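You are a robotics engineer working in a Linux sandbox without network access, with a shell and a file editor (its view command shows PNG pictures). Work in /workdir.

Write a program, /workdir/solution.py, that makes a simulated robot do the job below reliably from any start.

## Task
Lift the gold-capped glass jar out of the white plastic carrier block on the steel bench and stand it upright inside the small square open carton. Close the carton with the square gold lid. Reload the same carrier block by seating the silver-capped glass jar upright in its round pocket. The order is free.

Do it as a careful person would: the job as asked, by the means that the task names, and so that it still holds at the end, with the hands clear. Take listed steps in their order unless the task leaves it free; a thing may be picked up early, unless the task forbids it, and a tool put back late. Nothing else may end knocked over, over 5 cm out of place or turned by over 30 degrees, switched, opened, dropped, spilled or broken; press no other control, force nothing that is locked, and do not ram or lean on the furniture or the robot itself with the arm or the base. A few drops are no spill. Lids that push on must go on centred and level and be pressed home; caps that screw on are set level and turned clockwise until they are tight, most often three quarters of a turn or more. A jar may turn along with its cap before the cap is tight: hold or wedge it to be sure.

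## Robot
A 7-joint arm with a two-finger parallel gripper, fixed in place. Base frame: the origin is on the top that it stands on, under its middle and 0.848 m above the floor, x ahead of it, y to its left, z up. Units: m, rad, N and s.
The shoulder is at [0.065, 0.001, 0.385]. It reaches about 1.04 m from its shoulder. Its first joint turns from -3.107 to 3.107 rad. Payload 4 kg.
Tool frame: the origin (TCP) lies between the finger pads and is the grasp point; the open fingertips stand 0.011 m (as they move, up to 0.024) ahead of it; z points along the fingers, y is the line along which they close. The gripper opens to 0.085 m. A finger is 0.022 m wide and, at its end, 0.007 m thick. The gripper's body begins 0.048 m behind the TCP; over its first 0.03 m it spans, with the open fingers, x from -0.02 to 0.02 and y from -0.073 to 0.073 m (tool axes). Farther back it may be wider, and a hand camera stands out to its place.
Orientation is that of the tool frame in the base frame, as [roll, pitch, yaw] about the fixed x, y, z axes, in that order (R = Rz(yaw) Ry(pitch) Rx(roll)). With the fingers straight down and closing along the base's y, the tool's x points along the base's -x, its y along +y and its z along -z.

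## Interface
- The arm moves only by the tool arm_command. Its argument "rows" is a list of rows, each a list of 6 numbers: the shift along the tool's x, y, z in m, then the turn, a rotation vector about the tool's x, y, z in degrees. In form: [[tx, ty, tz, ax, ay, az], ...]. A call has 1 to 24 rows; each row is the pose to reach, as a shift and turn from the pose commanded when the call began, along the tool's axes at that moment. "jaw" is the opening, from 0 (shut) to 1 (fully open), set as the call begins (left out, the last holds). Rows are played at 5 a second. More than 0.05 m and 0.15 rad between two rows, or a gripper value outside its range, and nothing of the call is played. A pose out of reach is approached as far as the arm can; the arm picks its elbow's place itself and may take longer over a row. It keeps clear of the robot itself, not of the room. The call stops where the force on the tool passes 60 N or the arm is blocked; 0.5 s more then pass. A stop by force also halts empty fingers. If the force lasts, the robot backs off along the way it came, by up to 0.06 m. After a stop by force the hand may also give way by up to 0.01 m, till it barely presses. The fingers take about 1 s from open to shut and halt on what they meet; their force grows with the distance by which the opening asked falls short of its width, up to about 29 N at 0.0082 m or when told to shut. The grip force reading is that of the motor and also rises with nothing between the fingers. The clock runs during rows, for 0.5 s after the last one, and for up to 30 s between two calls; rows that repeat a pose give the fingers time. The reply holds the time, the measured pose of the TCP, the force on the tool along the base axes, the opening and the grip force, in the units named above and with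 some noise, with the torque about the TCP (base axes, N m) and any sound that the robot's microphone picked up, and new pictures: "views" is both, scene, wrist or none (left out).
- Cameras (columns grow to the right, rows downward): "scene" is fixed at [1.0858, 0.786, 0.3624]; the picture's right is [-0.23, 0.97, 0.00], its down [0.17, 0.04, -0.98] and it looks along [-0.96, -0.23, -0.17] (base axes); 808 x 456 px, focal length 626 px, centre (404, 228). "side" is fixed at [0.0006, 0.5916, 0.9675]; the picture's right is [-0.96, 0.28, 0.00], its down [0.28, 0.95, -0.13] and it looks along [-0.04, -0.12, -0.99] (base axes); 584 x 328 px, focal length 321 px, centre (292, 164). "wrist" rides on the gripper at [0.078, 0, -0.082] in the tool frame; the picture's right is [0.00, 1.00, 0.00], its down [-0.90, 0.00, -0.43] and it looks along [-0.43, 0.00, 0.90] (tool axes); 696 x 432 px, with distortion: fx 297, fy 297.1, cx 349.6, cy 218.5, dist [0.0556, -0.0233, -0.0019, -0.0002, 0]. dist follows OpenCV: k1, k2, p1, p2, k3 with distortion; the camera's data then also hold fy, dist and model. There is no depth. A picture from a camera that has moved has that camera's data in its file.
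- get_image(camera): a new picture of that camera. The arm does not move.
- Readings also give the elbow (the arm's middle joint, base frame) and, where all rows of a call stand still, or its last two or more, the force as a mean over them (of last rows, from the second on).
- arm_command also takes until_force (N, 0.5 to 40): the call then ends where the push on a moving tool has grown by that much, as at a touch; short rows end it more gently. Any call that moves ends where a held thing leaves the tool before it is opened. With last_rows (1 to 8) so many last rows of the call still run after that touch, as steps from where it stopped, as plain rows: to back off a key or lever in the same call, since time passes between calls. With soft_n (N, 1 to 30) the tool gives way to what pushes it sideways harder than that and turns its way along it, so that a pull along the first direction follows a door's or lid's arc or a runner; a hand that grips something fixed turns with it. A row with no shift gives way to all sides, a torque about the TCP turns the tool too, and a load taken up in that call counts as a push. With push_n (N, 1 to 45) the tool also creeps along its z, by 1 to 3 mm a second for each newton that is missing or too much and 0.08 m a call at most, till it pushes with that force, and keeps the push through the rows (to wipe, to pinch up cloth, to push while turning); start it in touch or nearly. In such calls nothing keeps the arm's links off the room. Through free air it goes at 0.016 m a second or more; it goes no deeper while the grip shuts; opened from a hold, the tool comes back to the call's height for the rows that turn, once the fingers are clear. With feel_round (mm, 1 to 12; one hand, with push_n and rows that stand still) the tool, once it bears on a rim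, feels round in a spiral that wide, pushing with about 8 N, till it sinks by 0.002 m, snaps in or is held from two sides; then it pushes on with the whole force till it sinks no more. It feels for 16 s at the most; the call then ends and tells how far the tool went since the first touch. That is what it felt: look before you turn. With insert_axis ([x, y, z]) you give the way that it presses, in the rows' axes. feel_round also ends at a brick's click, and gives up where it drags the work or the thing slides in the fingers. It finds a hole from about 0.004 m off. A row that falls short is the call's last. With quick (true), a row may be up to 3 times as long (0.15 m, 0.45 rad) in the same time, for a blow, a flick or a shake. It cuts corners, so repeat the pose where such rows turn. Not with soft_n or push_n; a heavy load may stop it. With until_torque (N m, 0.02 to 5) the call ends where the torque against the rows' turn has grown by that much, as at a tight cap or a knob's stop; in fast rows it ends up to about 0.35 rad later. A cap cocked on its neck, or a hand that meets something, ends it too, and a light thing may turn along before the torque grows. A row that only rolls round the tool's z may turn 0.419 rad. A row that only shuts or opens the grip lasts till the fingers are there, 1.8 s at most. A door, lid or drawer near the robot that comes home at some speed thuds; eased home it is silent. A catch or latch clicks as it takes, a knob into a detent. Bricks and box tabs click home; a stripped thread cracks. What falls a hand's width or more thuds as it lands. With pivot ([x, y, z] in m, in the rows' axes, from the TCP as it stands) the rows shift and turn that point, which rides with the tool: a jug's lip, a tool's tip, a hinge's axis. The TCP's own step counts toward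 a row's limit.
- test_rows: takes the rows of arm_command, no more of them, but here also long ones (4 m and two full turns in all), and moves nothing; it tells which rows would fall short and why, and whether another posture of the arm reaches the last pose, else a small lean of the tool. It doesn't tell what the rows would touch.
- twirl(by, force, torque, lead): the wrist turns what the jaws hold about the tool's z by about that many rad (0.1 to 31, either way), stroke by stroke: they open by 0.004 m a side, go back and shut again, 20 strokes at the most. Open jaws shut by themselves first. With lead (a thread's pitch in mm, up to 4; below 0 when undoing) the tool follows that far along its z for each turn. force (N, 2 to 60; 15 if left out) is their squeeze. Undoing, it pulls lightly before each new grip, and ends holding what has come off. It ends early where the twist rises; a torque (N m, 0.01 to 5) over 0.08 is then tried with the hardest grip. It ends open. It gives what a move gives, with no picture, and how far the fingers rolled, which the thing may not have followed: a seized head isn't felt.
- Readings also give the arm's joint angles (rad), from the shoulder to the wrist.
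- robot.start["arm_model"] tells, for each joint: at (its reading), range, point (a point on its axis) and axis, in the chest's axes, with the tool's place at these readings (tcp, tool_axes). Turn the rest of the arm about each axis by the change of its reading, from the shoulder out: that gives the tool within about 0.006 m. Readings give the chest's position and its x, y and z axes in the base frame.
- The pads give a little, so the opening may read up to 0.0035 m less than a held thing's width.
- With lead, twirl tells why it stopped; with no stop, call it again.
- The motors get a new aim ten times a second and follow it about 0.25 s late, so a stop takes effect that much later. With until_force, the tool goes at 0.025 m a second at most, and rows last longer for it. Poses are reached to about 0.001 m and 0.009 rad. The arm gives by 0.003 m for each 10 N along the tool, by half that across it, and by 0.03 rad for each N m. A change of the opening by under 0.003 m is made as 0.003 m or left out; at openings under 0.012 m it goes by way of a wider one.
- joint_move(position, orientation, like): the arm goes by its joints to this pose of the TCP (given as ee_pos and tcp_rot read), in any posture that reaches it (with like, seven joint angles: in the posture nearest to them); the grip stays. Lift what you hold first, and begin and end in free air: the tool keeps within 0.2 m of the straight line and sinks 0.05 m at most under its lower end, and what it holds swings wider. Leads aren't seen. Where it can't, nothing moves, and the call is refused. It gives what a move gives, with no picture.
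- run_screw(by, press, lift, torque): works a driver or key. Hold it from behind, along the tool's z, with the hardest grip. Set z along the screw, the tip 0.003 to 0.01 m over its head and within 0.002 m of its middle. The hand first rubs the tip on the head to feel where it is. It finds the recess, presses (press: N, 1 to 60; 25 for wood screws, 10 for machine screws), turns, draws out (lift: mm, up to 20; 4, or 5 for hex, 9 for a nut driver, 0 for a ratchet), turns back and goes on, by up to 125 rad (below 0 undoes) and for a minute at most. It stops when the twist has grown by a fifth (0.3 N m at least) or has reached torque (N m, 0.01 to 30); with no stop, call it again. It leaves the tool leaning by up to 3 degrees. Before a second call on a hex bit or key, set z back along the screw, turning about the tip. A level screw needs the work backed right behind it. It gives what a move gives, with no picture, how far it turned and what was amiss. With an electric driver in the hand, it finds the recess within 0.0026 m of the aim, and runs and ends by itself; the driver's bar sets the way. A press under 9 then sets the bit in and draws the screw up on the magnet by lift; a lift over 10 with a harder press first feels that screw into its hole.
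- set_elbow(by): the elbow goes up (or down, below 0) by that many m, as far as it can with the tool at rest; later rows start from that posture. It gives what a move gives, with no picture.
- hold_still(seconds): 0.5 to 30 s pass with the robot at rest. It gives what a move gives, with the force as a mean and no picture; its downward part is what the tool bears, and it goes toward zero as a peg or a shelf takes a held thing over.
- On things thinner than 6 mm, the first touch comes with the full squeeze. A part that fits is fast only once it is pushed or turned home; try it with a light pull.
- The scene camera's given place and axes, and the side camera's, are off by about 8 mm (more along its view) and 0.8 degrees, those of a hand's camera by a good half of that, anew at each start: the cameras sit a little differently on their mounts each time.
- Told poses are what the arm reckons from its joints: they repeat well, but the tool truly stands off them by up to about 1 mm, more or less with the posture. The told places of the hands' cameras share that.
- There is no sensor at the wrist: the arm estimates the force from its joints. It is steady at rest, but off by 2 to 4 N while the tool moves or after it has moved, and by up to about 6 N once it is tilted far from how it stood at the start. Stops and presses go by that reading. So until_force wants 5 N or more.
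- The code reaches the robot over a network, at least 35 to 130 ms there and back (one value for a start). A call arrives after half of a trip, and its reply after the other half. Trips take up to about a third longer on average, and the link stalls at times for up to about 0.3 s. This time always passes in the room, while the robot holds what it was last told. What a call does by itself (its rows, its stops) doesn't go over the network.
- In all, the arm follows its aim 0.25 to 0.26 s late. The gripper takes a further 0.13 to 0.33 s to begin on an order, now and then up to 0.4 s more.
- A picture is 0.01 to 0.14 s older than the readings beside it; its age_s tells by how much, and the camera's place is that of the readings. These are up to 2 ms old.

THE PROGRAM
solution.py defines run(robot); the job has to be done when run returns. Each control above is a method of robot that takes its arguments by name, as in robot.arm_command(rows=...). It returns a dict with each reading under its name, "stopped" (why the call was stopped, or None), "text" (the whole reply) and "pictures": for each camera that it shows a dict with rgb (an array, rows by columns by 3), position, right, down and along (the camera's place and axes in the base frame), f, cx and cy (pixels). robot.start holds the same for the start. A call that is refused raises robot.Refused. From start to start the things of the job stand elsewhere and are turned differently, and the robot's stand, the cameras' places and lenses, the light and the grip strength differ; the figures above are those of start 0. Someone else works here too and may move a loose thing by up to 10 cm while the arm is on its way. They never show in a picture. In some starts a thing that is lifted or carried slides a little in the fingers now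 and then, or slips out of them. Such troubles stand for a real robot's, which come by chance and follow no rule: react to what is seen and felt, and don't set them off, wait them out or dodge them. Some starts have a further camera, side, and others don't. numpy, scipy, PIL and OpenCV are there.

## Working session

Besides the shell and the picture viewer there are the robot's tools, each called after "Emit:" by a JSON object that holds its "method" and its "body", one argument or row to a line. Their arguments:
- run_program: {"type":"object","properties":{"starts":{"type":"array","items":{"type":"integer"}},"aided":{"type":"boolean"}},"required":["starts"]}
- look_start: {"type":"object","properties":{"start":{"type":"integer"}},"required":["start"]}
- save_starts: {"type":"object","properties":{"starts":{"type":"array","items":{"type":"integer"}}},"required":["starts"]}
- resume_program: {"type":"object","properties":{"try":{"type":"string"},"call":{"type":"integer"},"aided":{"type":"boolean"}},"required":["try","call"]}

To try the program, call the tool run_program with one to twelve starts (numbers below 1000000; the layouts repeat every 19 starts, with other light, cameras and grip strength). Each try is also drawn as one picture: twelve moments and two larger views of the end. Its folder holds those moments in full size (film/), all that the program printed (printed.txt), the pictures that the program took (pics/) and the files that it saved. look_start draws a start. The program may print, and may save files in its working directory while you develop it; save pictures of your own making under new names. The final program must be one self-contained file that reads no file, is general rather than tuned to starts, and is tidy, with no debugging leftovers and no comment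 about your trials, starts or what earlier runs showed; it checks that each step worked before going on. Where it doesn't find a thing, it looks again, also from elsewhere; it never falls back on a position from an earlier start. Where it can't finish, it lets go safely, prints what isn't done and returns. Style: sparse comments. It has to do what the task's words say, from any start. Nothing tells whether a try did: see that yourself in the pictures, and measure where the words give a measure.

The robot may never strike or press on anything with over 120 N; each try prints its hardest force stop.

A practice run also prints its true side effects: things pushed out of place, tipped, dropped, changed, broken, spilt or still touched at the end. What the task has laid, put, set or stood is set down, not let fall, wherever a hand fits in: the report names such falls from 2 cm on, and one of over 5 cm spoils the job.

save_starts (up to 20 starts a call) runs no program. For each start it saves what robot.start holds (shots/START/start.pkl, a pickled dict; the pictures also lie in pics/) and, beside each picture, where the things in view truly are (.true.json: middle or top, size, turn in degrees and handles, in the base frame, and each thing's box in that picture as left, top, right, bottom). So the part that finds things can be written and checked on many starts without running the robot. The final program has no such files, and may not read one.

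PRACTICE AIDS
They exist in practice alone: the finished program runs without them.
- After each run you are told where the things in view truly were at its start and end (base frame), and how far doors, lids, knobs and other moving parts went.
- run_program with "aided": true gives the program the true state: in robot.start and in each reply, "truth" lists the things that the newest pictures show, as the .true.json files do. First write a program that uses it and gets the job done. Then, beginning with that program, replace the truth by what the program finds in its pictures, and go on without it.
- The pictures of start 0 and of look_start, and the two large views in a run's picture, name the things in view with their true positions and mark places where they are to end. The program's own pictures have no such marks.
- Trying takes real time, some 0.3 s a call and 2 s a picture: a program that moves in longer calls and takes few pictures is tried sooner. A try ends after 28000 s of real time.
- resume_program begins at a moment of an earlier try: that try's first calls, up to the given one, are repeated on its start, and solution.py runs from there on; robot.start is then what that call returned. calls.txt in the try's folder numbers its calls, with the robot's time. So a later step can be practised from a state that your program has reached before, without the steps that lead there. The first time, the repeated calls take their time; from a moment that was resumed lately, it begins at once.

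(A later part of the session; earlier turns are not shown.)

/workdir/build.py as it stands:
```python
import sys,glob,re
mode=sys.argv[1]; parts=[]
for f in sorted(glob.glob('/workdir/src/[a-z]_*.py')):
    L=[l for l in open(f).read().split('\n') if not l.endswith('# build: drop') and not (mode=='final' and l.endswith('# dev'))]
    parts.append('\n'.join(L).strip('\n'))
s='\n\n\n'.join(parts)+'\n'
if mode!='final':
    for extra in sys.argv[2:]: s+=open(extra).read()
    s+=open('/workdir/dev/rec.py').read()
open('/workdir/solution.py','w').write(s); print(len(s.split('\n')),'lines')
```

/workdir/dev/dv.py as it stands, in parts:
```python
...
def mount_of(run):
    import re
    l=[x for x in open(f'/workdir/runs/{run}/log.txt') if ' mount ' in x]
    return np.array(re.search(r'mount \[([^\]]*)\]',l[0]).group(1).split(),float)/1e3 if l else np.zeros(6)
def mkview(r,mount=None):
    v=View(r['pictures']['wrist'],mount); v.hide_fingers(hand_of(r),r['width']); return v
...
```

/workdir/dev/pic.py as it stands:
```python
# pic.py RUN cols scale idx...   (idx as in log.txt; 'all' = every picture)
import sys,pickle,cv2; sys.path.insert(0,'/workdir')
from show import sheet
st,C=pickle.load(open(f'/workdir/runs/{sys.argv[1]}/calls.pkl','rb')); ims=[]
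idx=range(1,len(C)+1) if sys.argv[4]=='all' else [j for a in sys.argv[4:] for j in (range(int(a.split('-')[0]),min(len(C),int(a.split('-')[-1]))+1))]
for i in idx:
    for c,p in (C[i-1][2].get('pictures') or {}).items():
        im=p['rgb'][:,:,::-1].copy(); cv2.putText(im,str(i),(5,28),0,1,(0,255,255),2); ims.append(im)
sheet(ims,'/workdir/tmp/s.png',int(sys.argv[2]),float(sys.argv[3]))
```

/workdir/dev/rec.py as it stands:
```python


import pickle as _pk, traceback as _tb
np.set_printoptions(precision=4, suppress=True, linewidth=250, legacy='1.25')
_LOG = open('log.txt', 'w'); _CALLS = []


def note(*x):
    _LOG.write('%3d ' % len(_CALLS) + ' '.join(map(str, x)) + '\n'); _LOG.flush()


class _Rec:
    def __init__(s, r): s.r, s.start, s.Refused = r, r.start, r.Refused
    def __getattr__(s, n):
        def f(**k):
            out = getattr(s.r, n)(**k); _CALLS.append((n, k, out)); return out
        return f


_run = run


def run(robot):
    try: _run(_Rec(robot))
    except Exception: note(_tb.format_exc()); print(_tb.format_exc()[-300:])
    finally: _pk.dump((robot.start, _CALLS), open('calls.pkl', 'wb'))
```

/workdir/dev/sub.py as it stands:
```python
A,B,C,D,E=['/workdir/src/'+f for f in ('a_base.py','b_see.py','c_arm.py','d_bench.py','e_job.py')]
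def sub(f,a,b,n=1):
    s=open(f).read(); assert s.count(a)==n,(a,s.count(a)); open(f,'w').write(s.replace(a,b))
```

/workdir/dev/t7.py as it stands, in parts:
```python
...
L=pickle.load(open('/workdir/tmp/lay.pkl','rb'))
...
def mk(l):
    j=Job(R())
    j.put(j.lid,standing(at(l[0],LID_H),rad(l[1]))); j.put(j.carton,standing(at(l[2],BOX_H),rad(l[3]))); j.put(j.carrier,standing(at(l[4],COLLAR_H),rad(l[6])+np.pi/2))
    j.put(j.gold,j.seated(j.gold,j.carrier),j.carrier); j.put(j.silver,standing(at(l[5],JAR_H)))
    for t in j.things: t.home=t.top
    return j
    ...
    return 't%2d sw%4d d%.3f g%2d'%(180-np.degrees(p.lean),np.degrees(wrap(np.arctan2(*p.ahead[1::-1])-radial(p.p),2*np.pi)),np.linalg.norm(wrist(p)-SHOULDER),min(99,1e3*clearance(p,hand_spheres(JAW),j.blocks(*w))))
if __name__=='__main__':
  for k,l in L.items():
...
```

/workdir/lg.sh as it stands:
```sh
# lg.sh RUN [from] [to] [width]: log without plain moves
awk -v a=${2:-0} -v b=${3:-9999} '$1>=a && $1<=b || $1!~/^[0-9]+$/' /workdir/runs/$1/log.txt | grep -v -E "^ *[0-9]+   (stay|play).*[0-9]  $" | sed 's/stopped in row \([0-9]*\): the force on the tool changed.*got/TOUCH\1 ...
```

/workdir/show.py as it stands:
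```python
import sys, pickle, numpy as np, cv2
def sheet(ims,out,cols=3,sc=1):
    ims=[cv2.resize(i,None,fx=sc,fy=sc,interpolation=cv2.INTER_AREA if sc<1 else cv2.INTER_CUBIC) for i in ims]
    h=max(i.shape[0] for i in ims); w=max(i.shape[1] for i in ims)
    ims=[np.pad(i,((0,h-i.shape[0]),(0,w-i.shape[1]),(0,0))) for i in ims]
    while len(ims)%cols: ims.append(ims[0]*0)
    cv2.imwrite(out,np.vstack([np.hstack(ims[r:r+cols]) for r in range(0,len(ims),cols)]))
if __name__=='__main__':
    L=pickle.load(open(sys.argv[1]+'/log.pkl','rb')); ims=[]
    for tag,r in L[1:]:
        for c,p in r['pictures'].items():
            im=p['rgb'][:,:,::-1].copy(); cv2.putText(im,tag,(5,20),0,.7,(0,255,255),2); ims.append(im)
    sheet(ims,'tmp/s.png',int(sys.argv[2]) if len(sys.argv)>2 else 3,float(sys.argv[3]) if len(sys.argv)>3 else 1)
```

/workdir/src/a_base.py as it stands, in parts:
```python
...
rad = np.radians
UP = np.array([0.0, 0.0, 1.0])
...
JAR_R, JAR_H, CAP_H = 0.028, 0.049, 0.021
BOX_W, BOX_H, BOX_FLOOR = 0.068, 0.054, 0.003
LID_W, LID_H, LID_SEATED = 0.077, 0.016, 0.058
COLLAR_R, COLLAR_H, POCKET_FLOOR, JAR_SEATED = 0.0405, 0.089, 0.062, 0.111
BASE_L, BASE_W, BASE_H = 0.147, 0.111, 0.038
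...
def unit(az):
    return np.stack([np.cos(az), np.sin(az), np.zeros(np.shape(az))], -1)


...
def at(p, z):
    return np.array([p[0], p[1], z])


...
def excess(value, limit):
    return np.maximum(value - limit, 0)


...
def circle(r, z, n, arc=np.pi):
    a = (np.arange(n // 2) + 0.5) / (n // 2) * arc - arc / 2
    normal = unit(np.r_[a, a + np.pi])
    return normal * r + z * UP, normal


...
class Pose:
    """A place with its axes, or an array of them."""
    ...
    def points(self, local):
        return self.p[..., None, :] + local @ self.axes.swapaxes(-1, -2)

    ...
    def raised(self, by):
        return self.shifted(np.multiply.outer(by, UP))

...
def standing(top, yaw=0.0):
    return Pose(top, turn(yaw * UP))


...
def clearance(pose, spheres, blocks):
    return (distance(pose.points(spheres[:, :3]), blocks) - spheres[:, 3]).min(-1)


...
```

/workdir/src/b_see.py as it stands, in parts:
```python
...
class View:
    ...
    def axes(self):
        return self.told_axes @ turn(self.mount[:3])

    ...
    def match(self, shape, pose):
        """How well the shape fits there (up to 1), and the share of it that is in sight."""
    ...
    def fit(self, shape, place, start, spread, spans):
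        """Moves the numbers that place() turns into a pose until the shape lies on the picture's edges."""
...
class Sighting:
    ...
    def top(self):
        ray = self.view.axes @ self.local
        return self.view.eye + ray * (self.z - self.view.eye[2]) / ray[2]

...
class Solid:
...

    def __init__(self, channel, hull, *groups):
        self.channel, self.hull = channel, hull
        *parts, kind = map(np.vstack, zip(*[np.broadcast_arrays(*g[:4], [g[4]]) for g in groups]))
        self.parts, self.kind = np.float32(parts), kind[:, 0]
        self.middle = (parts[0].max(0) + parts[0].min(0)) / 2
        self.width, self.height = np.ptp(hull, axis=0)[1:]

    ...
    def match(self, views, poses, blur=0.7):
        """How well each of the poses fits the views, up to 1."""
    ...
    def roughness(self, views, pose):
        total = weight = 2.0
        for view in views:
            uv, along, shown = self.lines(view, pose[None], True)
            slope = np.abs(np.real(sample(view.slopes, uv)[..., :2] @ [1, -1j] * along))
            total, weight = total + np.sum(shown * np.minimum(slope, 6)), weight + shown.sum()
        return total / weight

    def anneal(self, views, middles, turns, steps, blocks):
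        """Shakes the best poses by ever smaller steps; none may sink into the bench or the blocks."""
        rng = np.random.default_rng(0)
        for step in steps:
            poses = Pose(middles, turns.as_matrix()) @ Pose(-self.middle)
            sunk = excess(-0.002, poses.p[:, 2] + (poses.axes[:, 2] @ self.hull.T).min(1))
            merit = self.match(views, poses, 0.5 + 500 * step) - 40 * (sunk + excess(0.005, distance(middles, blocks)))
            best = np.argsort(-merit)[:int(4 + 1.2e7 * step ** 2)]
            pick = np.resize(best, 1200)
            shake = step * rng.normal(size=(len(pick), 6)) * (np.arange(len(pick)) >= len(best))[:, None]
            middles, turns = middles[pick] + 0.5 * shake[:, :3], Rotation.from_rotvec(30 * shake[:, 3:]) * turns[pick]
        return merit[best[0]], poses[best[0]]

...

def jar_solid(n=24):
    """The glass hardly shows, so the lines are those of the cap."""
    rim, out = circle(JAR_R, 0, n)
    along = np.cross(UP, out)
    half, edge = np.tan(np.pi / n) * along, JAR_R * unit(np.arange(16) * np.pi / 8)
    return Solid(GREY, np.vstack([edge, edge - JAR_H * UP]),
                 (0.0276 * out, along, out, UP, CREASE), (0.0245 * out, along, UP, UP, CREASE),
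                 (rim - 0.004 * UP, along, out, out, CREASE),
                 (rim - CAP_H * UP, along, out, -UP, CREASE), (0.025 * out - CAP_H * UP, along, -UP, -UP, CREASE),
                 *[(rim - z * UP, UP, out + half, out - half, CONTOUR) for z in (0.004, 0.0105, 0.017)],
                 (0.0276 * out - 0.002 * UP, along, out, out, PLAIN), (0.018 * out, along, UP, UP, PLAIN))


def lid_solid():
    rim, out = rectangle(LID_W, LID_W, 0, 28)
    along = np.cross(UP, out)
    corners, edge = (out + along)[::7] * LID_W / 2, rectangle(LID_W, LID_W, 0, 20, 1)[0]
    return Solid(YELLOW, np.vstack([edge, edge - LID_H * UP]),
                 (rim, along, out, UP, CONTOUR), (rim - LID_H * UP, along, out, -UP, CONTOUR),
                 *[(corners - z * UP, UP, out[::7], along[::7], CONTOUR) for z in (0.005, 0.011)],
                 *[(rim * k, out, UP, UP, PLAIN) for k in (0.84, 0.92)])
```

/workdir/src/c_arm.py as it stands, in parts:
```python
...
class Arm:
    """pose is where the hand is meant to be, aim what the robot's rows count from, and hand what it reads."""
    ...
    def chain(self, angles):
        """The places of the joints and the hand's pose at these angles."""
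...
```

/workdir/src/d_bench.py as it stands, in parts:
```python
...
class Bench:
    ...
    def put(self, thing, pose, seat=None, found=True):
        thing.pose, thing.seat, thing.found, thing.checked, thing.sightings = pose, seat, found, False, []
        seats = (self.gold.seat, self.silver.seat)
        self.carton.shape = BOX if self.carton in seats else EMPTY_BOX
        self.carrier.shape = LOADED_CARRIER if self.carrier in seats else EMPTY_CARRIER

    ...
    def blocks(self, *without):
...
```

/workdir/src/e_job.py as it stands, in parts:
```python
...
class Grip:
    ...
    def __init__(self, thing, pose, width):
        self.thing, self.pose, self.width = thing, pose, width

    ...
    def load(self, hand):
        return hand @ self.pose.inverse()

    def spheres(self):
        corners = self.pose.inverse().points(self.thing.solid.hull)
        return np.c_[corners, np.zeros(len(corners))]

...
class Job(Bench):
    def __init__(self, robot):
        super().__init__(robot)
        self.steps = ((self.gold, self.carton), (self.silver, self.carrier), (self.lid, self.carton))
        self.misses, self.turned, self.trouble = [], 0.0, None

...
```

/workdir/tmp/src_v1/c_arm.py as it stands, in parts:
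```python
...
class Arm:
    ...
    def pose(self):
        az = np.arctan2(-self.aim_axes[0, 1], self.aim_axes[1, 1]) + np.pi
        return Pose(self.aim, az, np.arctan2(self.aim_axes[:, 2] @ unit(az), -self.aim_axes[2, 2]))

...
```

```bash
cd /workdir; sh lg.sh 029_start196 62 420 190 | grep -v -E "travel|follow|  play|jaw 0.085"
```

```text
 63 spot gold 0.012 [([0.0246, 0.4985], 0.93, 1.0, -1.1)]
 64   jaw 0.05 0.0559 19.3
 65 spot gold 0.012 [([0.0241, 0.4986], 0.94, 0.77, -0.5)]
 65 held gold 0.94 [-0.0945  0.0052  0.0314] 1.2
 70   STOP the held thing left the tool; the commanded pose is now the measured one [0.0627 0.7002 0.141 ] [0.1, 1.4, 0.4] 
 70 SETBACK it slipped out of the fingers
 97   locate [(0.52, 0.8, [0.067, 0.758, 0.041], 70), (0.53, 1.0, [0.068, 0.741, 0.028], 108), (0.44, 1.0, [0.068, 0.761, 0.035], 75)]
 97 examine gold [0.0618 0.7021 0.1297] 0.52 [0.067  0.7578 0.0409] 70.0
 97 spot carton 0.04 [([0.0685, 0.7889], 0.94, 0.74, -0.4), ([0.0695, 0.7743], 0.64, 1.0, -1.0)]
 98 right gold 3.84 [0.0664 0.7321 0.0401] [ 0.0652  0.3342 -0.9402] [ 0.9979 -0.0225  0.0612] [-0.0079  0.     -0.0245] 0.056
100   there 0.15
100 SETBACK the gold is not where it was
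125   locate [(0.52, 0.9, [0.072, 0.748, 0.027], 118), (0.45, 1.3, [0.068, 0.784, 0.05], 63), (0.27, 1.2, [0.07, 0.766, 0.039], 62)]
125 examine gold [0.067  0.7578 0.0409] 0.52 [0.0719 0.7482 0.0275] 118.0
125 spot carton 0.04 [([0.0689, 0.7885], 0.96, 1.0, 0.0), ([0.0661, 0.8259], 0.22, 1.0, -1.2)]
126 right gold 5.17 [0.0704 0.7662 0.0458] [-0.0595  0.4616 -0.8851] [ 0.9952  0.0965 -0.0165] [ 0.0079  0.     -0.0245] 0.056
130   there 0.2
130 SETBACK the gold is not where it was
154   locate [(0.53, 0.8, [0.072, 0.75, 0.025], 120), (0.46, 1.3, [0.068, 0.787, 0.046], 61), (0.17, 1.0, [0.071, 0.768, 0.037], 60)]
154 examine gold [0.0719 0.7482 0.0275] 0.53 [0.0721 0.7505 0.0251] 120.0
154 spot carton 0.04 [([0.0687, 0.7887], 0.97, 1.0, -0.3)]
155 right gold 5.51 [0.0731 0.7478 0.0423] [-0.1051  0.6964 -0.7099] [ 0.9931  0.1102 -0.0389] [ 0.0163  0.     -0.0061] 0.056
161   there 0.32
164   jaw 0.05 0.0584 25.7
165 rest 3.26 [0.1117 0.6714 0.028 ] 90.0
175   STOP stopped in row 4: the force on the tool changed by as much as was asked; the commanded pose now lies on the ro [0.1111 0.6771 0.0613] [0.5, 1.2, 0.2] 
177   STOP stopped in row 4: the force on the tool changed by as much as was asked; the commanded pose now lies on the ro [0.1112 0.6783 0.06  ] [0.2, 1.0, -0.5] 
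179   STOP stopped in row 4: the force on the tool changed by as much as was asked; the commanded pose now lies on the ro [0.1116 0.6785 0.0562] [-0.2, 0.6, 0.0] 
181   STOP stopped in row 4: the force on the tool changed by as much as was asked; the commanded pose now lies on the ro [0.1115 0.6779 0.0535] [-0.5, 0.5, -0.3] 
184   jaw 0.0679 0.0688 0.1
214   locate [(0.5, 1.4, [0.11, 0.707, 0.015], 171), (0.46, 1.8, [0.11, 0.701, 0.051], 8), (0.05, 1.7, [0.112, 0.705, 0.038], 2)]
214 examine gold [0.1117 0.6714 0.028 ] 0.5 [0.1099 0.7067 0.0146] 171.0
214 spot carton 0.04 []
215 right gold 4.8 [0.1142 0.6986 0.0424] [-0.0674  0.8873 -0.4562] [ 0.9884 -0.003  -0.1519] [ 0.0068  0.     -0.0284] 0.056
223   there -0.11
223 SETBACK the gold is not where it was
250   locate [(0.52, 1.1, [0.147, 0.728, 0.022], 122), (0.36, 1.6, [0.146, 0.761, 0.049], 59), (0.01, 1.3, [0.147, 0.746, 0.034], 58)]
250 examine gold [0.1099 0.7067 0.0146] 0.52 [0.1466 0.7283 0.0215] 122.0
250 spot carton 0.04 [([0.0874, 0.7599], 0.26, 1.0, -0.0)]
251 right gold 3.96 [0.1505 0.7285 0.0411] [-0.2192  0.5149 -0.8287] [ 0.9756  0.105  -0.1929] [ 0.0169  0.     -0.0105] 0.056
256   there 0.13
256 SETBACK the gold is not where it was
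280   locate [(0.48, 1.8, [0.149, 0.76, 0.001], 173), (0.44, 1.6, [0.148, 0.759, 0.047], 1), (-0.46, 1.4, [0.147, 0.76, 0.025], 0)]
280 examine gold [0.1466 0.7283 0.0215] 0.48 [0.1495 0.76   0.0014] 173.0
280 spot carton 0.04 [([0.0876, 0.7646], 0.22, 1.0, -0.0)]
281 right gold 5.31 [0.1503 0.7539 0.03  ] [-0.4681  0.6982 -0.5416] [0.7843 0.6107 0.1094] [ 0.0068  0.     -0.0284] 0.056
289   there 0.33
291   STOP stopped in row 17: the force on the tool changed by as much as was asked; the commanded pose now lies on the r [0.154  0.7498 0.0389] [0.7, 1.0, -1.0] 
293   STOP stopped in row 3: the force on the tool changed by as much as was asked; the commanded pose now lies on the ro [0.1534 0.751  0.0382] [0.1, 0.6, -0.2] 
295   STOP stopped in row 3: the force on the tool changed by as much as was asked; the commanded pose now lies on the ro [0.1536 0.754  0.0382] [0.8, -0.4, 1.2] 
297   STOP stopped in row 3: the force on the tool changed by as much as was asked; the commanded pose now lies on the ro [0.1534 0.7543 0.0384] [-0.1, 0.8, 0.8] 
299   STOP stopped in row 3: the force on the tool changed by as much as was asked; the commanded pose now lies on the ro [0.1534 0.7546 0.0384] [0.3, 0.0, 1.2] 
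302 SETBACK the gold could not be gripped
331   locate [(0.51, 1.5, [0.15, 0.764, 0.003], 170), (0.46, 1.8, [0.148, 0.76, 0.05], 6), (-0.42, 1.3, [0.147, 0.762, 0.026], 2)]
331 examine gold [0.1495 0.76   0.0014] 0.51 [0.1496 0.7636 0.0028] 170.0
331 spot carton 0.04 [([0.087, 0.7639], 0.21, 1.0, 0.0)]
332 right gold 6.3 [0.1494 0.7581 0.0338] [-0.3462  0.3226 -0.8809] [-0.4182 -0.8936 -0.1629] [-0.0039  0.     -0.0313] 0.056
339   there 0.14
339 SETBACK the gold is not where it was
366   locate [(0.52, 1.6, [0.146, 0.758, 0.004], 168), (0.44, 1.8, [0.148, 0.76, 0.048], 2), (-0.4, 1.3, [0.146, 0.761, 0.027], 6)]
366 examine gold [0.1496 0.7636 0.0028] 0.52 [0.1457 0.7578 0.0038] 168.0
366 spot carton 0.04 [([0.0873, 0.763], 0.21, 1.0, -0.1)]
367 right gold 6.58 [0.148  0.745  0.0216] [-0.1185  0.8875 -0.4453] [ 0.993   0.1069 -0.0512] [ 0.0163  0.     -0.0149] 0.056
376   STOP stopped in row 3: the arm was blocked (hand on something outside); the commanded pose is now the measured one [0.1591 0.693  0.0632] [-0.2, -1.1, 3.6] 
376 SETBACK the arm was stopped on its way
378 right gold 6.58 [0.148  0.745  0.0216] [-0.1185  0.8875 -0.4453] [ 0.993   0.1069 -0.0512] [ 0.0163  0.     -0.0149] 0.056
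381   STOP stopped in row 3: the arm was blocked (hand on something outside); the commanded pose is now the measured one [0.1592 0.6929 0.0635] [-0.1, -0.1, 4.8] 
381 SETBACK the arm was stopped on its way
383 right gold 6.58 [0.148  0.745  0.0216] [-0.1185  0.8875 -0.4453] [ 0.993   0.1069 -0.0512] [ 0.0163  0.     -0.0149] 0.056
386   STOP stopped in row 3: the arm was blocked (hand on something outside); the commanded pose is now the measured one [0.1589 0.6934 0.0637] [0.2, 0.8, 3.8] 
386 SETBACK the arm was stopped on its way
388 right gold 6.58 [0.148  0.745  0.0216] [-0.1185  0.8875 -0.4453] [ 0.993   0.1069 -0.0512] [ 0.0163  0.     -0.0149] 0.056
391   STOP stopped in row 3: the arm was blocked (hand on something outside); the commanded pose is now the measured one [0.1595 0.6931 0.0638] [0.4, -1.4, 4.6] 
391 SETBACK the arm was stopped on its way
393 right gold 6.58 [0.148  0.745  0.0216] [-0.1185  0.8875 -0.4453] [ 0.993   0.1069 -0.0512] [ 0.0163  0.     -0.0149] 0.056
396   STOP stopped in row 3: the arm was blocked (hand on something outside); the commanded pose is now the measured one [0.1588 0.6929 0.0637] [0.4, 0.0, 4.5] 
396 SETBACK the arm was stopped on its way
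398 right gold 6.58 [0.148  0.745  0.0216] [-0.1185  0.8875 -0.4453] [ 0.993   0.1069 -0.0512] [ 0.0163  0.     -0.0149] 0.056
401   STOP stopped in row 3: the arm was blocked (hand on something outside); the commanded pose is now the measured one [0.1588 0.6934 0.0637] [-0.1, -2.0, 4.3] 
401 SETBACK the arm was stopped on its way
404 right gold 6.58 [0.148  0.745  0.0216] [-0.1185  0.8875 -0.4453] [ 0.993   0.1069 -0.0512] [ 0.0163  0.     -0.0149] 0.056
407   STOP stopped in row 3: the arm was blocked (hand on something outside); the commanded pose is now the measured one [0.1587 0.6932 0.0635] [0.8, -1.6, 5.0] 
407 SETBACK the arm was stopped on its way
```

View /workdir/runs/029_start196/film.png

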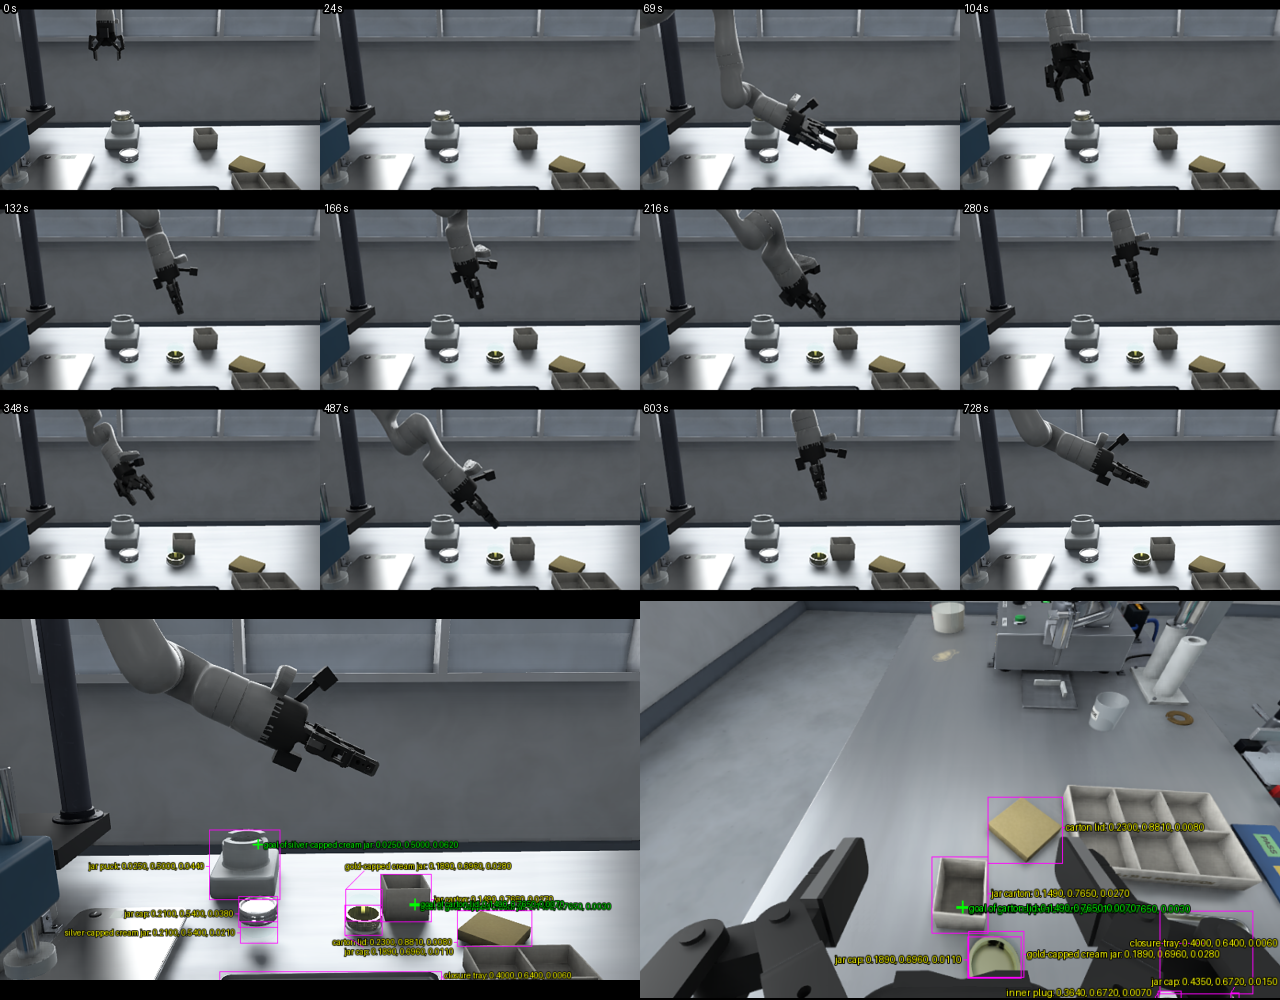

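```bash
cd /workdir && python3 dev/pic.py 029_start196 3 0.62 1-25 70-130; grep -l "lane jar" -r shots/*/pics/*.true.json | head -3; python3 - <<'E'
import json,glob
seen={}
for f in glob.glob('/workdir/shots/6/pics/*.true.json')+glob.glob('/workdir/shots/*/pics/*.true.json'):
    d=json.load(open(f)); d=d if isinstance(d,list) else d.get('things',d)
    for t in d:
        if 'lane' in t['name'] or 'jar' in t['name'] and 'cap' not in t['name']: seen.setdefault((t['name'],f.split('/')[3]),t.get('centre',t.get('top')))
print([(k,v) for k,v in seen.items() if k[0] not in('jar puck','jar carton')][:20])
E
```

```text
[]
```

View /workdir/tmp/s.png

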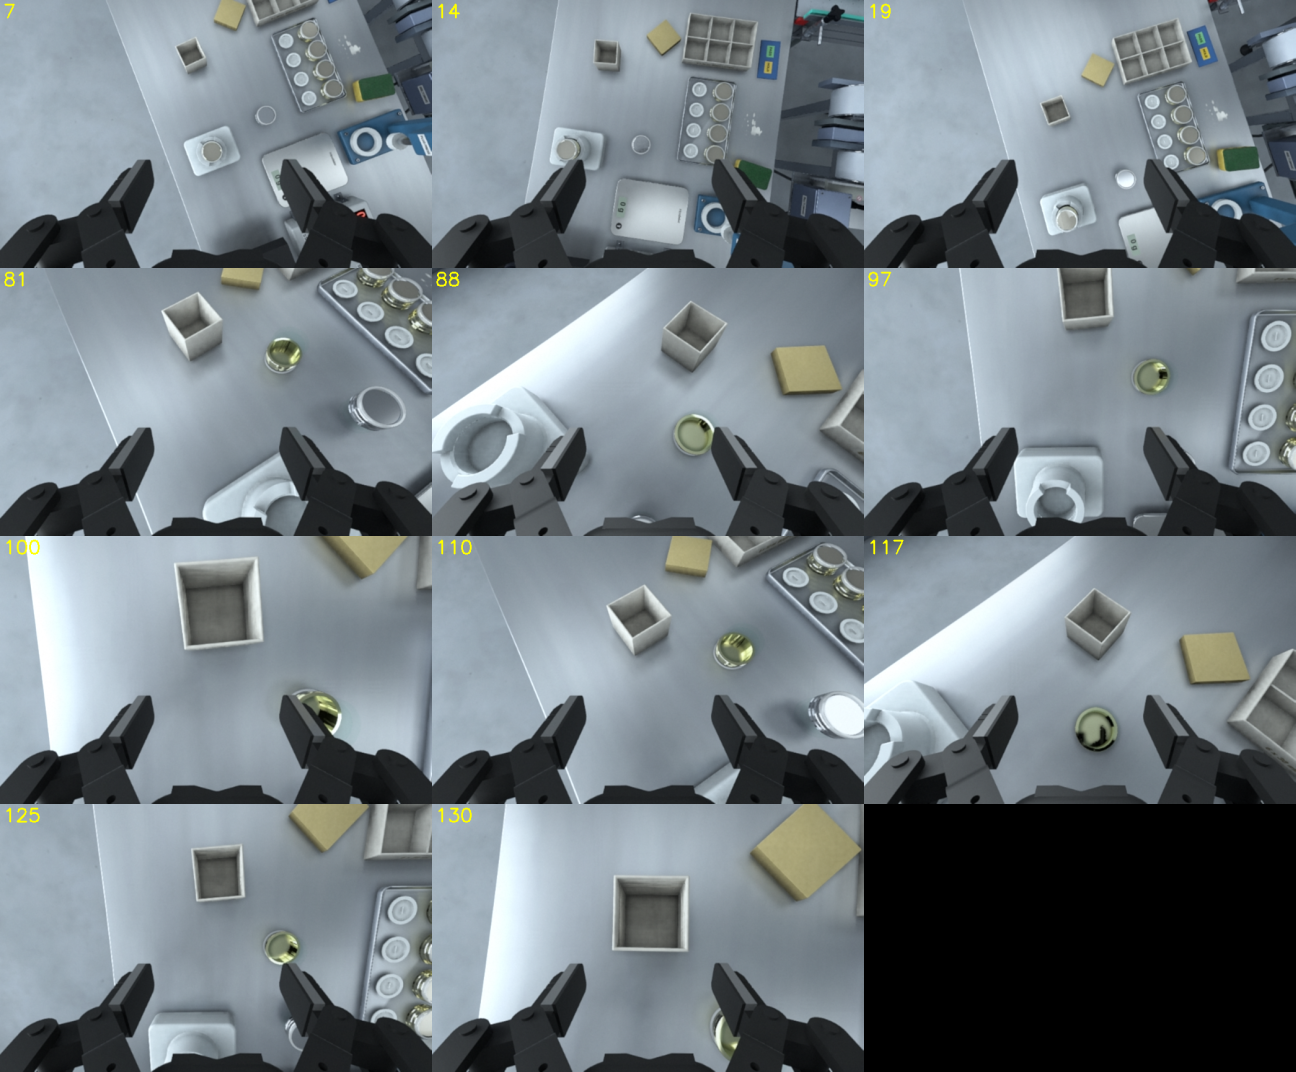

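```bash
cd /workdir && cat > dev/post.py <<'E'
from dv import *
st,C=load(sys.argv[1])
class R: start=st
arm=Arm(R()); P=[]
for i,c in enumerate(C):
    j,h=arm.chain(np.array(c[2]['joint angles'])); P.append(np.vstack([j[3],j[5],h.p]))
P=np.array(P)
for k,n in enumerate(('elbow','wrist','tcp')): print(n,'min',P[:,k].min(0),P[:,k].argmin(0)+1,'max',P[:,k].max(0),P[:,k].argmax(0)+1)
print('sounds',[(i+1,c[2]['sound']) for i,c in enumerate(C) if c[2].get('sound')])
print('forces',[(i+1,c[2]['force']) for i,c in enumerate(C) if np.linalg.norm(c[2]['force'])>7])
E
cd dev; python3 post.py 029_start196; python3 post.py 029_start207; cd ..; python3 -c "
import json,glob
names={}
for f in glob.glob('shots/*/pics/*.true.json'):
    d=json.load(open(f))
    d=d if isinstance(d,list) else [v for v in d.values() if isinstance(v,list)][0]
    for t in d:
        if f.split('/')[1] not in ('4','18'): names.setdefault(t['name'],t.get('centre',t.get('top',t.get('middle'))))
print({k:[round(x,2) for x in v] for k,v in names.items() if v})"
```

```text
elbow min [0.0386 0.0816 0.4663] [ 99   6 300] max [0.3319 0.3924 0.7931] [271  27   6]
wrist min [-0.1927  0.3589  0.1939] [  1   7 375] max [0.3394 0.6632 0.7803] [240  37   1]
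tcp min [-0.1925  0.4165  0.0374] [  1   1 293] max [0.3084 0.8627 0.4729] [284 345   3]
sounds []
forces [(170, [2.9, -6.5, 14.1]), (171, [2.1, -3.1, 7.0]), (374, [1.9, -2.2, 16.4]), (375, [7.7, -0.3, 28.6]), (379, [3.7, -0.4, 16.5]), (380, [4.2, 0.2, 27.9]), (384, [2.0, -1.6, 16.7]), (385, [3.6, -1.2, 29.5]), (389, [2.0, -0.7, 16.3]), (390, [3.7, -0.5, 28.2]), (394, [3.3, -1.8, 15.1]), (395, [4.5, -2.2, 29.8]), (399, [2.7, -0.6, 15.9]), (400, [4.2, -0.2, 29.4]), (405, [1.9, -1.0, 16.8]), (406, [3.1, 0.5, 28.4])]
elbow min [0.0534 0.0807 0.4082] [ 42   1 223] max [0.2545 0.4049 0.7912] [140 172   1]
wrist min [-0.1149  0.2669  0.2048] [83 95 33] max [0.299  0.6964 0.7793] [  1 172   1]
tcp min [-0.1533  0.3488  0.02  ] [122   1 224] max [0.2994 0.8702 0.4704] [  1 223  19]
sounds []
forces [(70, [-3.2, -1.2, 6.2]), (71, [-3.2, -1.2, 6.2]), (153, [-0.2, -4.8, 5.1]), (154, [-0.2, -4.7, 5.2]), (202, [1.0, -3.6, 8.2]), (203, [1.0, -3.5, 8.1]), (260, [-0.2, -2.9, 11.5])]
{'gold-capped cream jar': [0.03, 0.5, 0.08], 'gift box': [-0.02, 0.7, 0.0], 'carton lid': [0.15, 0.85, 0.01], 'jar carton': [-0.02, 0.7, 0.03], 'silver-capped cream jar': [0.21, 0.54, 0.02], 'puck': [0.03, 0.5, 0.06], 'jar cap': [0.03, 0.5, 0.1], 'jar puck': [0.03, 0.5, 0.04], 'check scale tare button': [0.18, 0.29, 0.02], 'check scale': [0.27, 0.34, 0.01], 'outfeed start button': [0.2, 0.18, 0.07], 'packing drawer': [0.05, 0.52, -0.11], 'capper button': [0.29, 0.18, 0.07], 'outfeed stop button': [0.2, 0.12, 0.07], 'press lever': [0.46, 0.32, 0.3], 'press ram': [0.46, 0.41, 0.18], 'counter reset button': [0.29, 0.12, 0.07], 'inner plug': [0.36, 0.54, 0.01], 'outfeed speed dial': [0.32, 0.06, 0.07], 'gripper lift switch': [0.2, 0.04, 0.07], 'emergency stop button': [0.32, -0.03, 0.09]}
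```

View /workdir/start0/pics/000_side.png

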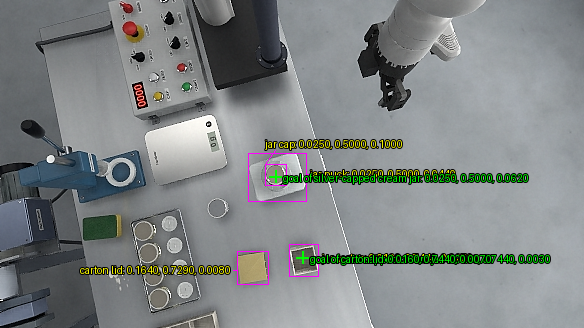

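```bash
cd /workdir && cat > dev/x_idle.py <<'E'


def run(robot):
    for _ in range(25):
        robot.hold_still(seconds=30)
E
python3 build.py dev dev/x_idle.py
```

```text
1550 lines
```

Emit:
{"method": "run_program", "body": {
  "starts": [196],
  "aided": true
}}

```text
start 196: the program ran to its end; ended at 765 s after 25 calls; force stops 0; side effects: none; picture: runs/030_start196/film.png
truly, at the start (base frame, m): gold-capped cream jar middle [0.025, 0.5, 0.083], turned -90.0 degrees; gift box top [0.07, 0.79, 0.003], turned -176.0 degrees; carton lid middle [0.23, 0.881, 0.008], turned -133.0 degrees; jar carton middle [0.07, 0.79, 0.027], turned -176.0 degrees; silver-capped cream jar middle [0.21, 0.54, 0.021], turned -90.0 degrees; puck top [0.025, 0.5, 0.062], turned -90.0 degrees; jar cap middle [0.025, 0.5, 0.1], turned -90.0 degrees; jar puck middle [0.025, 0.5, 0.044], turned -90.0 degrees
truly, at the end (base frame, m): gold-capped cream jar middle [0.025, 0.5, 0.083], turned -90.0 degrees; gift box top [0.07, 0.79, 0.003], turned -176.0 degrees; carton lid middle [0.23, 0.881, 0.008], turned -133.0 degrees; jar carton middle [0.07, 0.79, 0.027], turned -176.0 degrees; silver-capped cream jar middle [0.21, 0.54, 0.021], turned -90.0 degrees; puck top [0.025, 0.5, 0.062], turned -90.0 degrees; jar cap middle [0.025, 0.5, 0.1], turned -90.0 degrees; jar puck middle [0.025, 0.5, 0.044], turned -90.0 degrees
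```

```bash
cd /workdir
cat dev/mkset.py dev/x_drop.py | cut -c1-220; python3 - <<'E'
import pickle,numpy as np
np.set_printoptions(precision=3,suppress=True)
D=pickle.load(open('/workdir/tmp/fallen.pkl','rb'))
for d in D:
    print({k:(v if k in('name','body','cap','run') else type(v).__name__) for k,v in d.items()} if d is D[0] else (d['name'],np.round(d['body'],3).tolist() if d['body'] is not None else None,np.round(d['cap'],3).tolist() if d['cap'] is not None else None))
E
```

```text
import sys,pickle,glob,re; sys.path.insert(0,'/workdir/dev')
from dv import *
S=[]
for d in sorted(glob.glob('/workdir/runs/023_*')):
    st,C=pickle.load(open(d+'/calls.pkl','rb')); L=open(d+'/log.txt').read().split('\n')
    m=[l for l in L if ' mount ' in l][0]; mount=np.array(re.findall(r'\[(.*?)\]',m)[0].split(),float)*1e-3
    pics=[i+1 for i,c in enumerate(C) if c[2].get('pictures')]; ref=pics[:3]
    for k,l in enumerate(L):
        if ' SAMPLE ' in l:
            a=int(l.split()[0]); name=l.split('SAMPLE ')[1]
            nxt=next((x for x in L[k+1:] if ' END ' in x or ' SAMPLE ' in x),'')
            wide=[i for i in pics if i>a][:3]
            if ' END ' in nxt:
                b=int(nxt.split()[0]); close=[i for i in pics if wide[-1]<i<=b]
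                T=[t for i in close+wide for t in C[i-1][2]['truth']]; c=np.array(re.findall(r'\[(.*?)\]',nxt)[0].split(),float)
                body=next((t for t in T if t['name']==name),None); cap=min((t for t in T if t['name']=='jar cap'),key=lambda t:np.linalg.norm(t['centre']-c))
                S.append(dict(run=d[-3:],name=name,mount=mount,ref=[C[i-1][2] for i in ref],wide=[C[i-1][2] for i in wide],close=[C[i-1][2] for i in close],body=body,cap=cap,first=[C[i-1][2] for i in pics[:3]]))
                print(len(S)-1,d[-3:],name[:6],len(close),body and (body['centre'],body.get('tilt')),(cap['centre'],cap.get('tilt')) if 'jar' in name else '')
            else: print('lost',d[-3:],name)
            ref=wide
pickle.dump(S,open('/workdir/tmp/fallen.pkl','wb'))
ims=[]
for k,s in enumerate(S):
    if 'jar' not in s['name']: continue
    for r in s['close'][:2]:
        v=mkview(r,s['mount']); u=v.project(np.array(s['cap']['centre'])); im=cv2.getRectSubPix(r['pictures']['wrist']['rgb'][:,:,::-1].copy(),(130,130),tuple(u)); im=cv2.resize(im,None,fx=1.5,fy=1.5,interpolation=cv2.IN
sheet(ims,'/workdir/tmp/s.png',8,1)


def _work(self):
    arm = self.arm
    rng = np.random.default_rng(int(abs(arm.tcp).sum() * 1e5)); U = rng.uniform
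    self.discover()
    known = {}
    def truth(name):
        T = arm.reply['truth']
        return next((np.array(t['centre']) for t in T if t['name'] == name), None)
    def record(thing, name, guess):
        self.held = None; arm.jaw(JAW); arm.stay(6)
        arm.move(arm.pose.raised_to(.25)); note('SAMPLE', name); self.survey(self.bearing)
        c = truth(name)
        if c is None:
            caps = [np.array(t['centre']) for t in arm.reply['truth'] if t['name'] == 'jar cap']
            caps = [p for p in caps if all(apart(p, t.top) > .02 for t in (self.gold, self.silver) if t is not thing and t.top is not None)]
            if not caps: thing.top = None; return
            c = min(caps, key=lambda p: apart(p, guess))
        aim = c + rng.normal(0, .006, 3)
        for swing, tilt in ((0, 15), (45, 45), (-45, 45)):
            for t in rad(np.arange(tilt, 66, 5)):
                A = frame(radial(aim) + rad(swing), t); p = aim - A @ [.078 - .24 * .26, 0, .97 * .26 - .083]
                if strain(p, A) < .5: break
            try: self.travel(Pose(p, radial(aim) + rad(swing), t).raised_to(.15)); self.look()
            except Setback: pass
        note('END', name, c)
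        thing.top = at(c, c[2] + .03); thing.z = thing.top[2]
    def drop(thing, name, over, bottom, lean):
        pose = self.held.pose_for(at(over, bottom + .049), arm.pose.az)
        t = pose.tilt + lean if pose.tilt + lean < rad(72) else max(pose.tilt - lean, rad(-25))
        try:
            self.travel(pose.shifted(.01 * UP)); c = at(over, bottom + .03); A = frame(pose.az, t)
            arm.move(Pose(c - A @ ((c - pose.p) @ pose.axes), pose.az, t), step=.02)
        except Setback as e: note('setback', e)
        record(thing, name, over)
    def off(r): return r * unit(U(0, 7))
    for thing, name in ((self.gold, 'gold-capped cream jar'), (self.silver, 'silver-capped cream jar'), (self.lid, 'carton lid')):
        home = thing.top
        try: self.pick(thing, self.carrier if thing is self.silver else self.carton, .07)
        except Setback as e:
            note('setback', e); record(thing, name, home); continue
        k = rng.integers(3)
        if thing is self.gold:
            self.carrier.shape = EMPTY_CARRIER
            if k < 2: drop(thing, name, home + off(U(.003, .02)), U(.09, .11), rad(U(0, 20)))
            else: drop(thing, name, self.carton.top + off(U(.005, .025)), U(.06, .08), rad(U(0, 20)))
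        elif thing is self.silver: drop(thing, name, home + off(U(0, .04)), U(.02, .09), rad(U(30, 70)))
        elif k < 2: drop(thing, name, self.carton.top + off(U(.005, .04)), U(.03, .05), rad(U(0, 10)))
        else: drop(thing, name, home, U(.06, .1), rad(U(50, 70)))
Job.work = _work
{'run': '114', 'name': 'gold-capped cream jar', 'mount': 'ndarray', 'ref': 'list', 'wide': 'list', 'close': 'list', 'body': {'name': 'gold-capped cream jar', 'centre': [0.024, 0.502, 0.087], 'size': [0.054, 0.054, 0.041], 'yaw': -101.0, 'tilt': 13, 'foot_top_z': [0.059, 0.115]}, 'cap': {'name': 'jar cap', 'centre': [0.023, 0.505, 0.104], 'size': [0.056, 0.056, 0.021], 'yaw': -101.0, 'tilt': 13, 'foot_top_z': [0.086, 0.123]}, 'first': 'list'}Traceback (most recent call last):
  File "<stdin>", line 5, in <module>
    return _wrapfunc(a, 'round', decimals=decimals, out=out)
    return _wrapit(obj, method, *args, **kwds)
    result = getattr(arr, method)(*args, **kwds)
TypeError: unsupported operand type(s) for *: 'dict' and 'float'
```

```bash
cd /workdir/dev && python3 - <<'X'
from sub import *
s=open(B).read()
a=s.index('    def anneal(self, views'); b=s.index('def jar_solid')
s=s[:a]+'''    def bottom(self, poses):
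        return poses.p[:, 2] + (poses.axes[:, 2] @ self.hull.T).min(1)

    def sunk(self, poses, blocks):
        return excess(-self.bottom(poses), 0.002) + excess(-clearance(poses, self.core, blocks), 0.003)

    def scatter(self, spot, blocks, n=60000):
        """Poses near the spot in which it may rest: flat or on its side on the bench, or any way against a block."""
        rng = np.random.default_rng(0)
        free = np.arange(n) % 3 > 0
        lean = np.where(free, np.arccos(rng.uniform(-1, 1, n)), rng.choice([0, 0.5, 0.5, 0.5, 1], n) * np.pi)
        angles = np.c_[rng.uniform(0, 6.3, n), lean, free * rng.uniform(0, 6.3, n)]
        poses = Pose(at(spot, 0) + rng.uniform(-0.06, 0.06, (n, 3)) * [1, 1, 0],
                     Rotation.from_euler('ZYZ', angles).as_matrix()) @ Pose(-self.middle)
        poses = poses.raised(free * rng.uniform(0, 0.1, n) - self.bottom(poses))
        touching = clearance(poses, np.c_[self.hull, np.zeros(len(self.hull))], blocks) < 0.012
        return poses[(self.sunk(poses, blocks) < 0.003) & (touching | ~free)]

    def anneal(self, views, poses, steps, blocks):
        """Shakes the best poses by ever smaller steps; none may sink into the bench or the blocks."""
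        rng = np.random.default_rng(0)
        for step in steps:
            merit = self.match(views, poses, 0.5 + 500 * step) - 40 * self.sunk(poses, blocks)
            best = np.argsort(-merit)[:int(4 + 1.2e7 * step ** 2)]
            shake = step * rng.normal(size=(1200, 6)) * (np.arange(1200) >= len(best))[:, None]
            nudge = Pose(self.middle + 0.5 * shake[:, :3], Rotation.from_rotvec(30 * shake[:, 3:]).as_matrix())
            poses = poses[np.resize(best, 1200)] @ nudge @ Pose(-self.middle)
        return merit[best[0]], poses[0]

    def locate(self, views, spot, blocks):
        """Score and pose of the best fit near the spot, with the plainer end as its top."""
        steps = 0.004 * 0.75 ** np.arange(10)
        fits = [self.anneal(views, self.scatter(spot, blocks), steps, blocks)]
        for spread, first in ((0.02, 2), (0.001, 6)):
            flips = Pose(2 * self.middle + np.outer(np.linspace(-spread, spread, 200), UP), np.diag([1, -1, -1]))
            fits.append(self.anneal(views, (max(fits, key=lambda fit: fit[0])[1] @ flips)[:], steps[first:], blocks))
        note('  locate', [(round(s, 2), round(self.roughness(views, q), 1), q.p.round(3).tolist(), round(np.degrees(q.lean))) for s, q in fits])  # dev
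        return max(fits, key=lambda fit: fit[0] - 0.1 * self.roughness(views, fit[1]))


'''+s[b:]
s=s.replace('''    def __init__(self, channel, hull, *groups):
        self.channel, self.hull = channel, hull
''','''    def __init__(self, channel, hull, core, *groups):
        self.channel, self.hull, self.core = channel, hull, np.array([core])
''')
s=s.replace("np.vstack([edge, edge - JAR_H * UP]),\n","np.vstack([edge, edge - JAR_H * UP]), (0, 0, -JAR_H / 2, JAR_H / 2),\n")
s=s.replace("np.vstack([edge, edge - LID_H * UP]),\n","np.vstack([edge, edge - LID_H * UP]), (0, 0, 0, 0),\n")
open(B,'w').write(s)
sub(D,'''    def spheres(self):
''','''    def walls(self):
        """The blocks, but with the carton and the pocket hollow."""
        carton, carrier, out = self.carton, self.carrier, self.blocks(self.carton, self.carrier)
        if carton.found:
            out += [(*(carton.top + (BOX_W / 2 - 0.0015) * unit(a))[:2], a, 0.0015, BOX_W / 2, 0, BOX_H)
                    for a in carton.yaw + np.arange(4) * np.pi / 2]
        if carrier.found:
            x, y, _ = carrier.top
            out += [(x, y, carrier.yaw, BASE_L / 2, BASE_W / 2, 0, BASE_H), (x, y, 0, 0, 0, COLLAR_R, POCKET_FLOOR)]
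            out += [(x, y, 0, 0, 0, 0.005, z) for x, y, z in carrier.pose.points(circle(0.035, 0, 10, rad(100))[0])]
        return out

    def spheres(self):
''')
X
cat > t16.py <<'E'
from t7 import mk,L
from dv import *
S=pickle.load(open('/workdir/tmp/fallen.pkl','rb'))
def job(lay):
    return mk(L[lay] if lay in L else L[str(lay)])
def sync(j,T):
    for t in T:
        if t['name']=='jar carton': j.put(j.carton,standing(at(t['centre'],BOX_H),rad(t['yaw'])))
        if t['name']=='jar puck': j.put(j.carrier,standing(at(t['centre'],COLLAR_H),rad(t['yaw'])+np.pi/2))
def run(j,thing,views,spot):
    thing.found=False; t0=time.time(); n=len(thing.solid.scatter(spot,j.walls()).p)
    s,p=thing.solid.locate(views,spot,j.walls()); return s,p,n,time.time()-t0
if __name__=='__main__':
  rng=np.random.default_rng(1)
  for k,s in enumerate(S):
    j=job(int(s['run'])%19); sync(j,[t for r in s['wide']+s['close'] for t in r['truth']])
    thing={'g':j.gold,'s':j.silver,'c':j.lid}[s['name'][0]]
    j.gold.found=j.silver.found=False
    views=[mkview(r,s['mount']) for r in s['close']]
    true=s['body'] if thing is j.lid else s['cap']
    if true is None or len(views)<2: continue
    c=np.array(true['centre']); sc,p,n,dt=run(j,thing,views,c+.04*unit(rng.uniform(0,7)))
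    mid=p.points(thing.solid.middle[None])[0]
    print(k,s['run'],s['name'][:6],'n',n,'score %.2f'%sc,'err %.1f'%(np.linalg.norm(mid-c)*1e3),'lean %.0f/%s'%(np.degrees(p.lean),true.get('tilt',0)),'z %.3f'%c[2],'%.0fs'%dt,flush=True)
E
python3 t16.py
```

```text
0 114 gold-c n 16957 score 0.75 err 1.3 lean 17/13 z 0.104 23s
1 114 silver n 20000 score 0.79 err 1.0 lean 2/0 z 0.038 22s
2 114 carton n 20383 score 0.89 err 1.0 lean 1/0 z 0.008 20s
3 116 gold-c n 18752 score 0.74 err 1.3 lean 35/35 z 0.108 24s
4 116 silver n 21547 score 0.83 err 1.3 lean 2/0 z 0.038 28s
6 117 gold-c n 15998 score 0.68 err 2.0 lean 19/23 z 0.108 22s
7 117 silver n 20000 score 0.82 err 0.6 lean 3/0 z 0.038 27s
8 118 gold-c n 19264 score 0.74 err 2.5 lean 36/34 z 0.108 21s
9 118 carton n 37286 score 0.87 err 1.4 lean 1/0 z 0.062 22s
10 119 silver n 17713 score 0.60 err 1.5 lean 87/88 z 0.028 20s
11 119 carton n 30442 score 0.87 err 0.8 lean 39/38 z 0.040 20s
12 121 gold-c n 19948 score 0.81 err 1.2 lean 0/0 z 0.042 23s
14 121 carton n 36224 score 0.85 err 5.0 lean 5/0 z 0.062 21s
15 123 gold-c n 17887 score 0.73 err 4.3 lean 8/0 z 0.100 19s
16 124 gold-c n 22188 score 0.73 err 1.3 lean 43/42 z 0.070 22s
17 124 silver n 21820 score 0.79 err 0.7 lean 2/0 z 0.038 24s
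18 124 carton n 20000 score 0.89 err 1.2 lean 2/0 z 0.008 23s
19 125 gold-c n 18490 score 0.68 err 2.7 lean 35/35 z 0.109 20s
20 125 silver n 20119 score 0.66 err 1.4 lean 88/88 z 0.028 24s
21 125 carton n 27162 score 0.90 err 1.3 lean 38/38 z 0.040 22s
22 129 gold-c n 22728 score 0.78 err 1.7 lean 41/40 z 0.070 23s
```

```bash
cd /workdir/dev && cat > t17.py <<'E'
from t16 import *
def show(tag,r): print(tag,'score %.2f'%r[0],r[1].p,'lean %.0f'%np.degrees(r[1].lean),flush=True)
part=int(sys.argv[1])
if part==0:
  st,C=load('029_start196'); m=mount_of('029_start196')
  for idx in ((81,88,97),(110,117,125)):
    j=job(6); j.gold.found=False; views=[mkview(C[i-1][2],m) for i in idx]
    show('true',run(j,j.gold,views,np.array([.17,.71,0])))
    show('carton',run(j,j.gold,views,np.array([.06,.76,0])))
  show('pocket',run(j,j.gold,[mkview(C[i-1][2],m) for i in (81,88,97)],np.array([.03,.52,0])))
else:
  for k in (10,17,20,1,4):
    s=S[k]; j=job(int(s['run'])%19); sync(j,[t for r in s['wide']+s['close'] for t in r['truth']]); j.gold.found=j.silver.found=False
    views=[mkview(r,s['mount']) for r in s['close']]
    if k in (17,): show(f'{k} pocket',run(j,j.gold,views,j.carrier.top))
    show(f'{k} tray',run(j,j.gold,views,np.array([.38,.58,0])))
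E
python3 t17.py 0 > ../tmp/o0 & python3 t17.py 1 > ../tmp/o1; wait; cat ../tmp/o0 ../tmp/o1
```

```text
true score 0.69 [0.1709 0.6735 0.0036] lean 170
carton score 0.59 [0.0657 0.8154 0.0609] lean 43
true score 0.71 [0.1737 0.6762 0.0001] lean 177
carton score 0.48 [0.0739 0.7799 0.0094] lean 163
pocket score 0.71 [0.0877 0.4654 0.0991] lean 48
10 tray score 0.70 [ 0.4372  0.6074 -0.0009] lean 178
17 pocket score 0.51 [0.0262 0.5011 0.0665] lean 173
17 tray score 0.69 [0.4325 0.6051 0.002 ] lean 177
20 tray score 0.73 [0.4383 0.6103 0.0023] lean 179
1 tray score 0.71 [0.4342 0.5427 0.0028] lean 178
4 tray score 0.72 [0.4336 0.606  0.0058] lean 173
```

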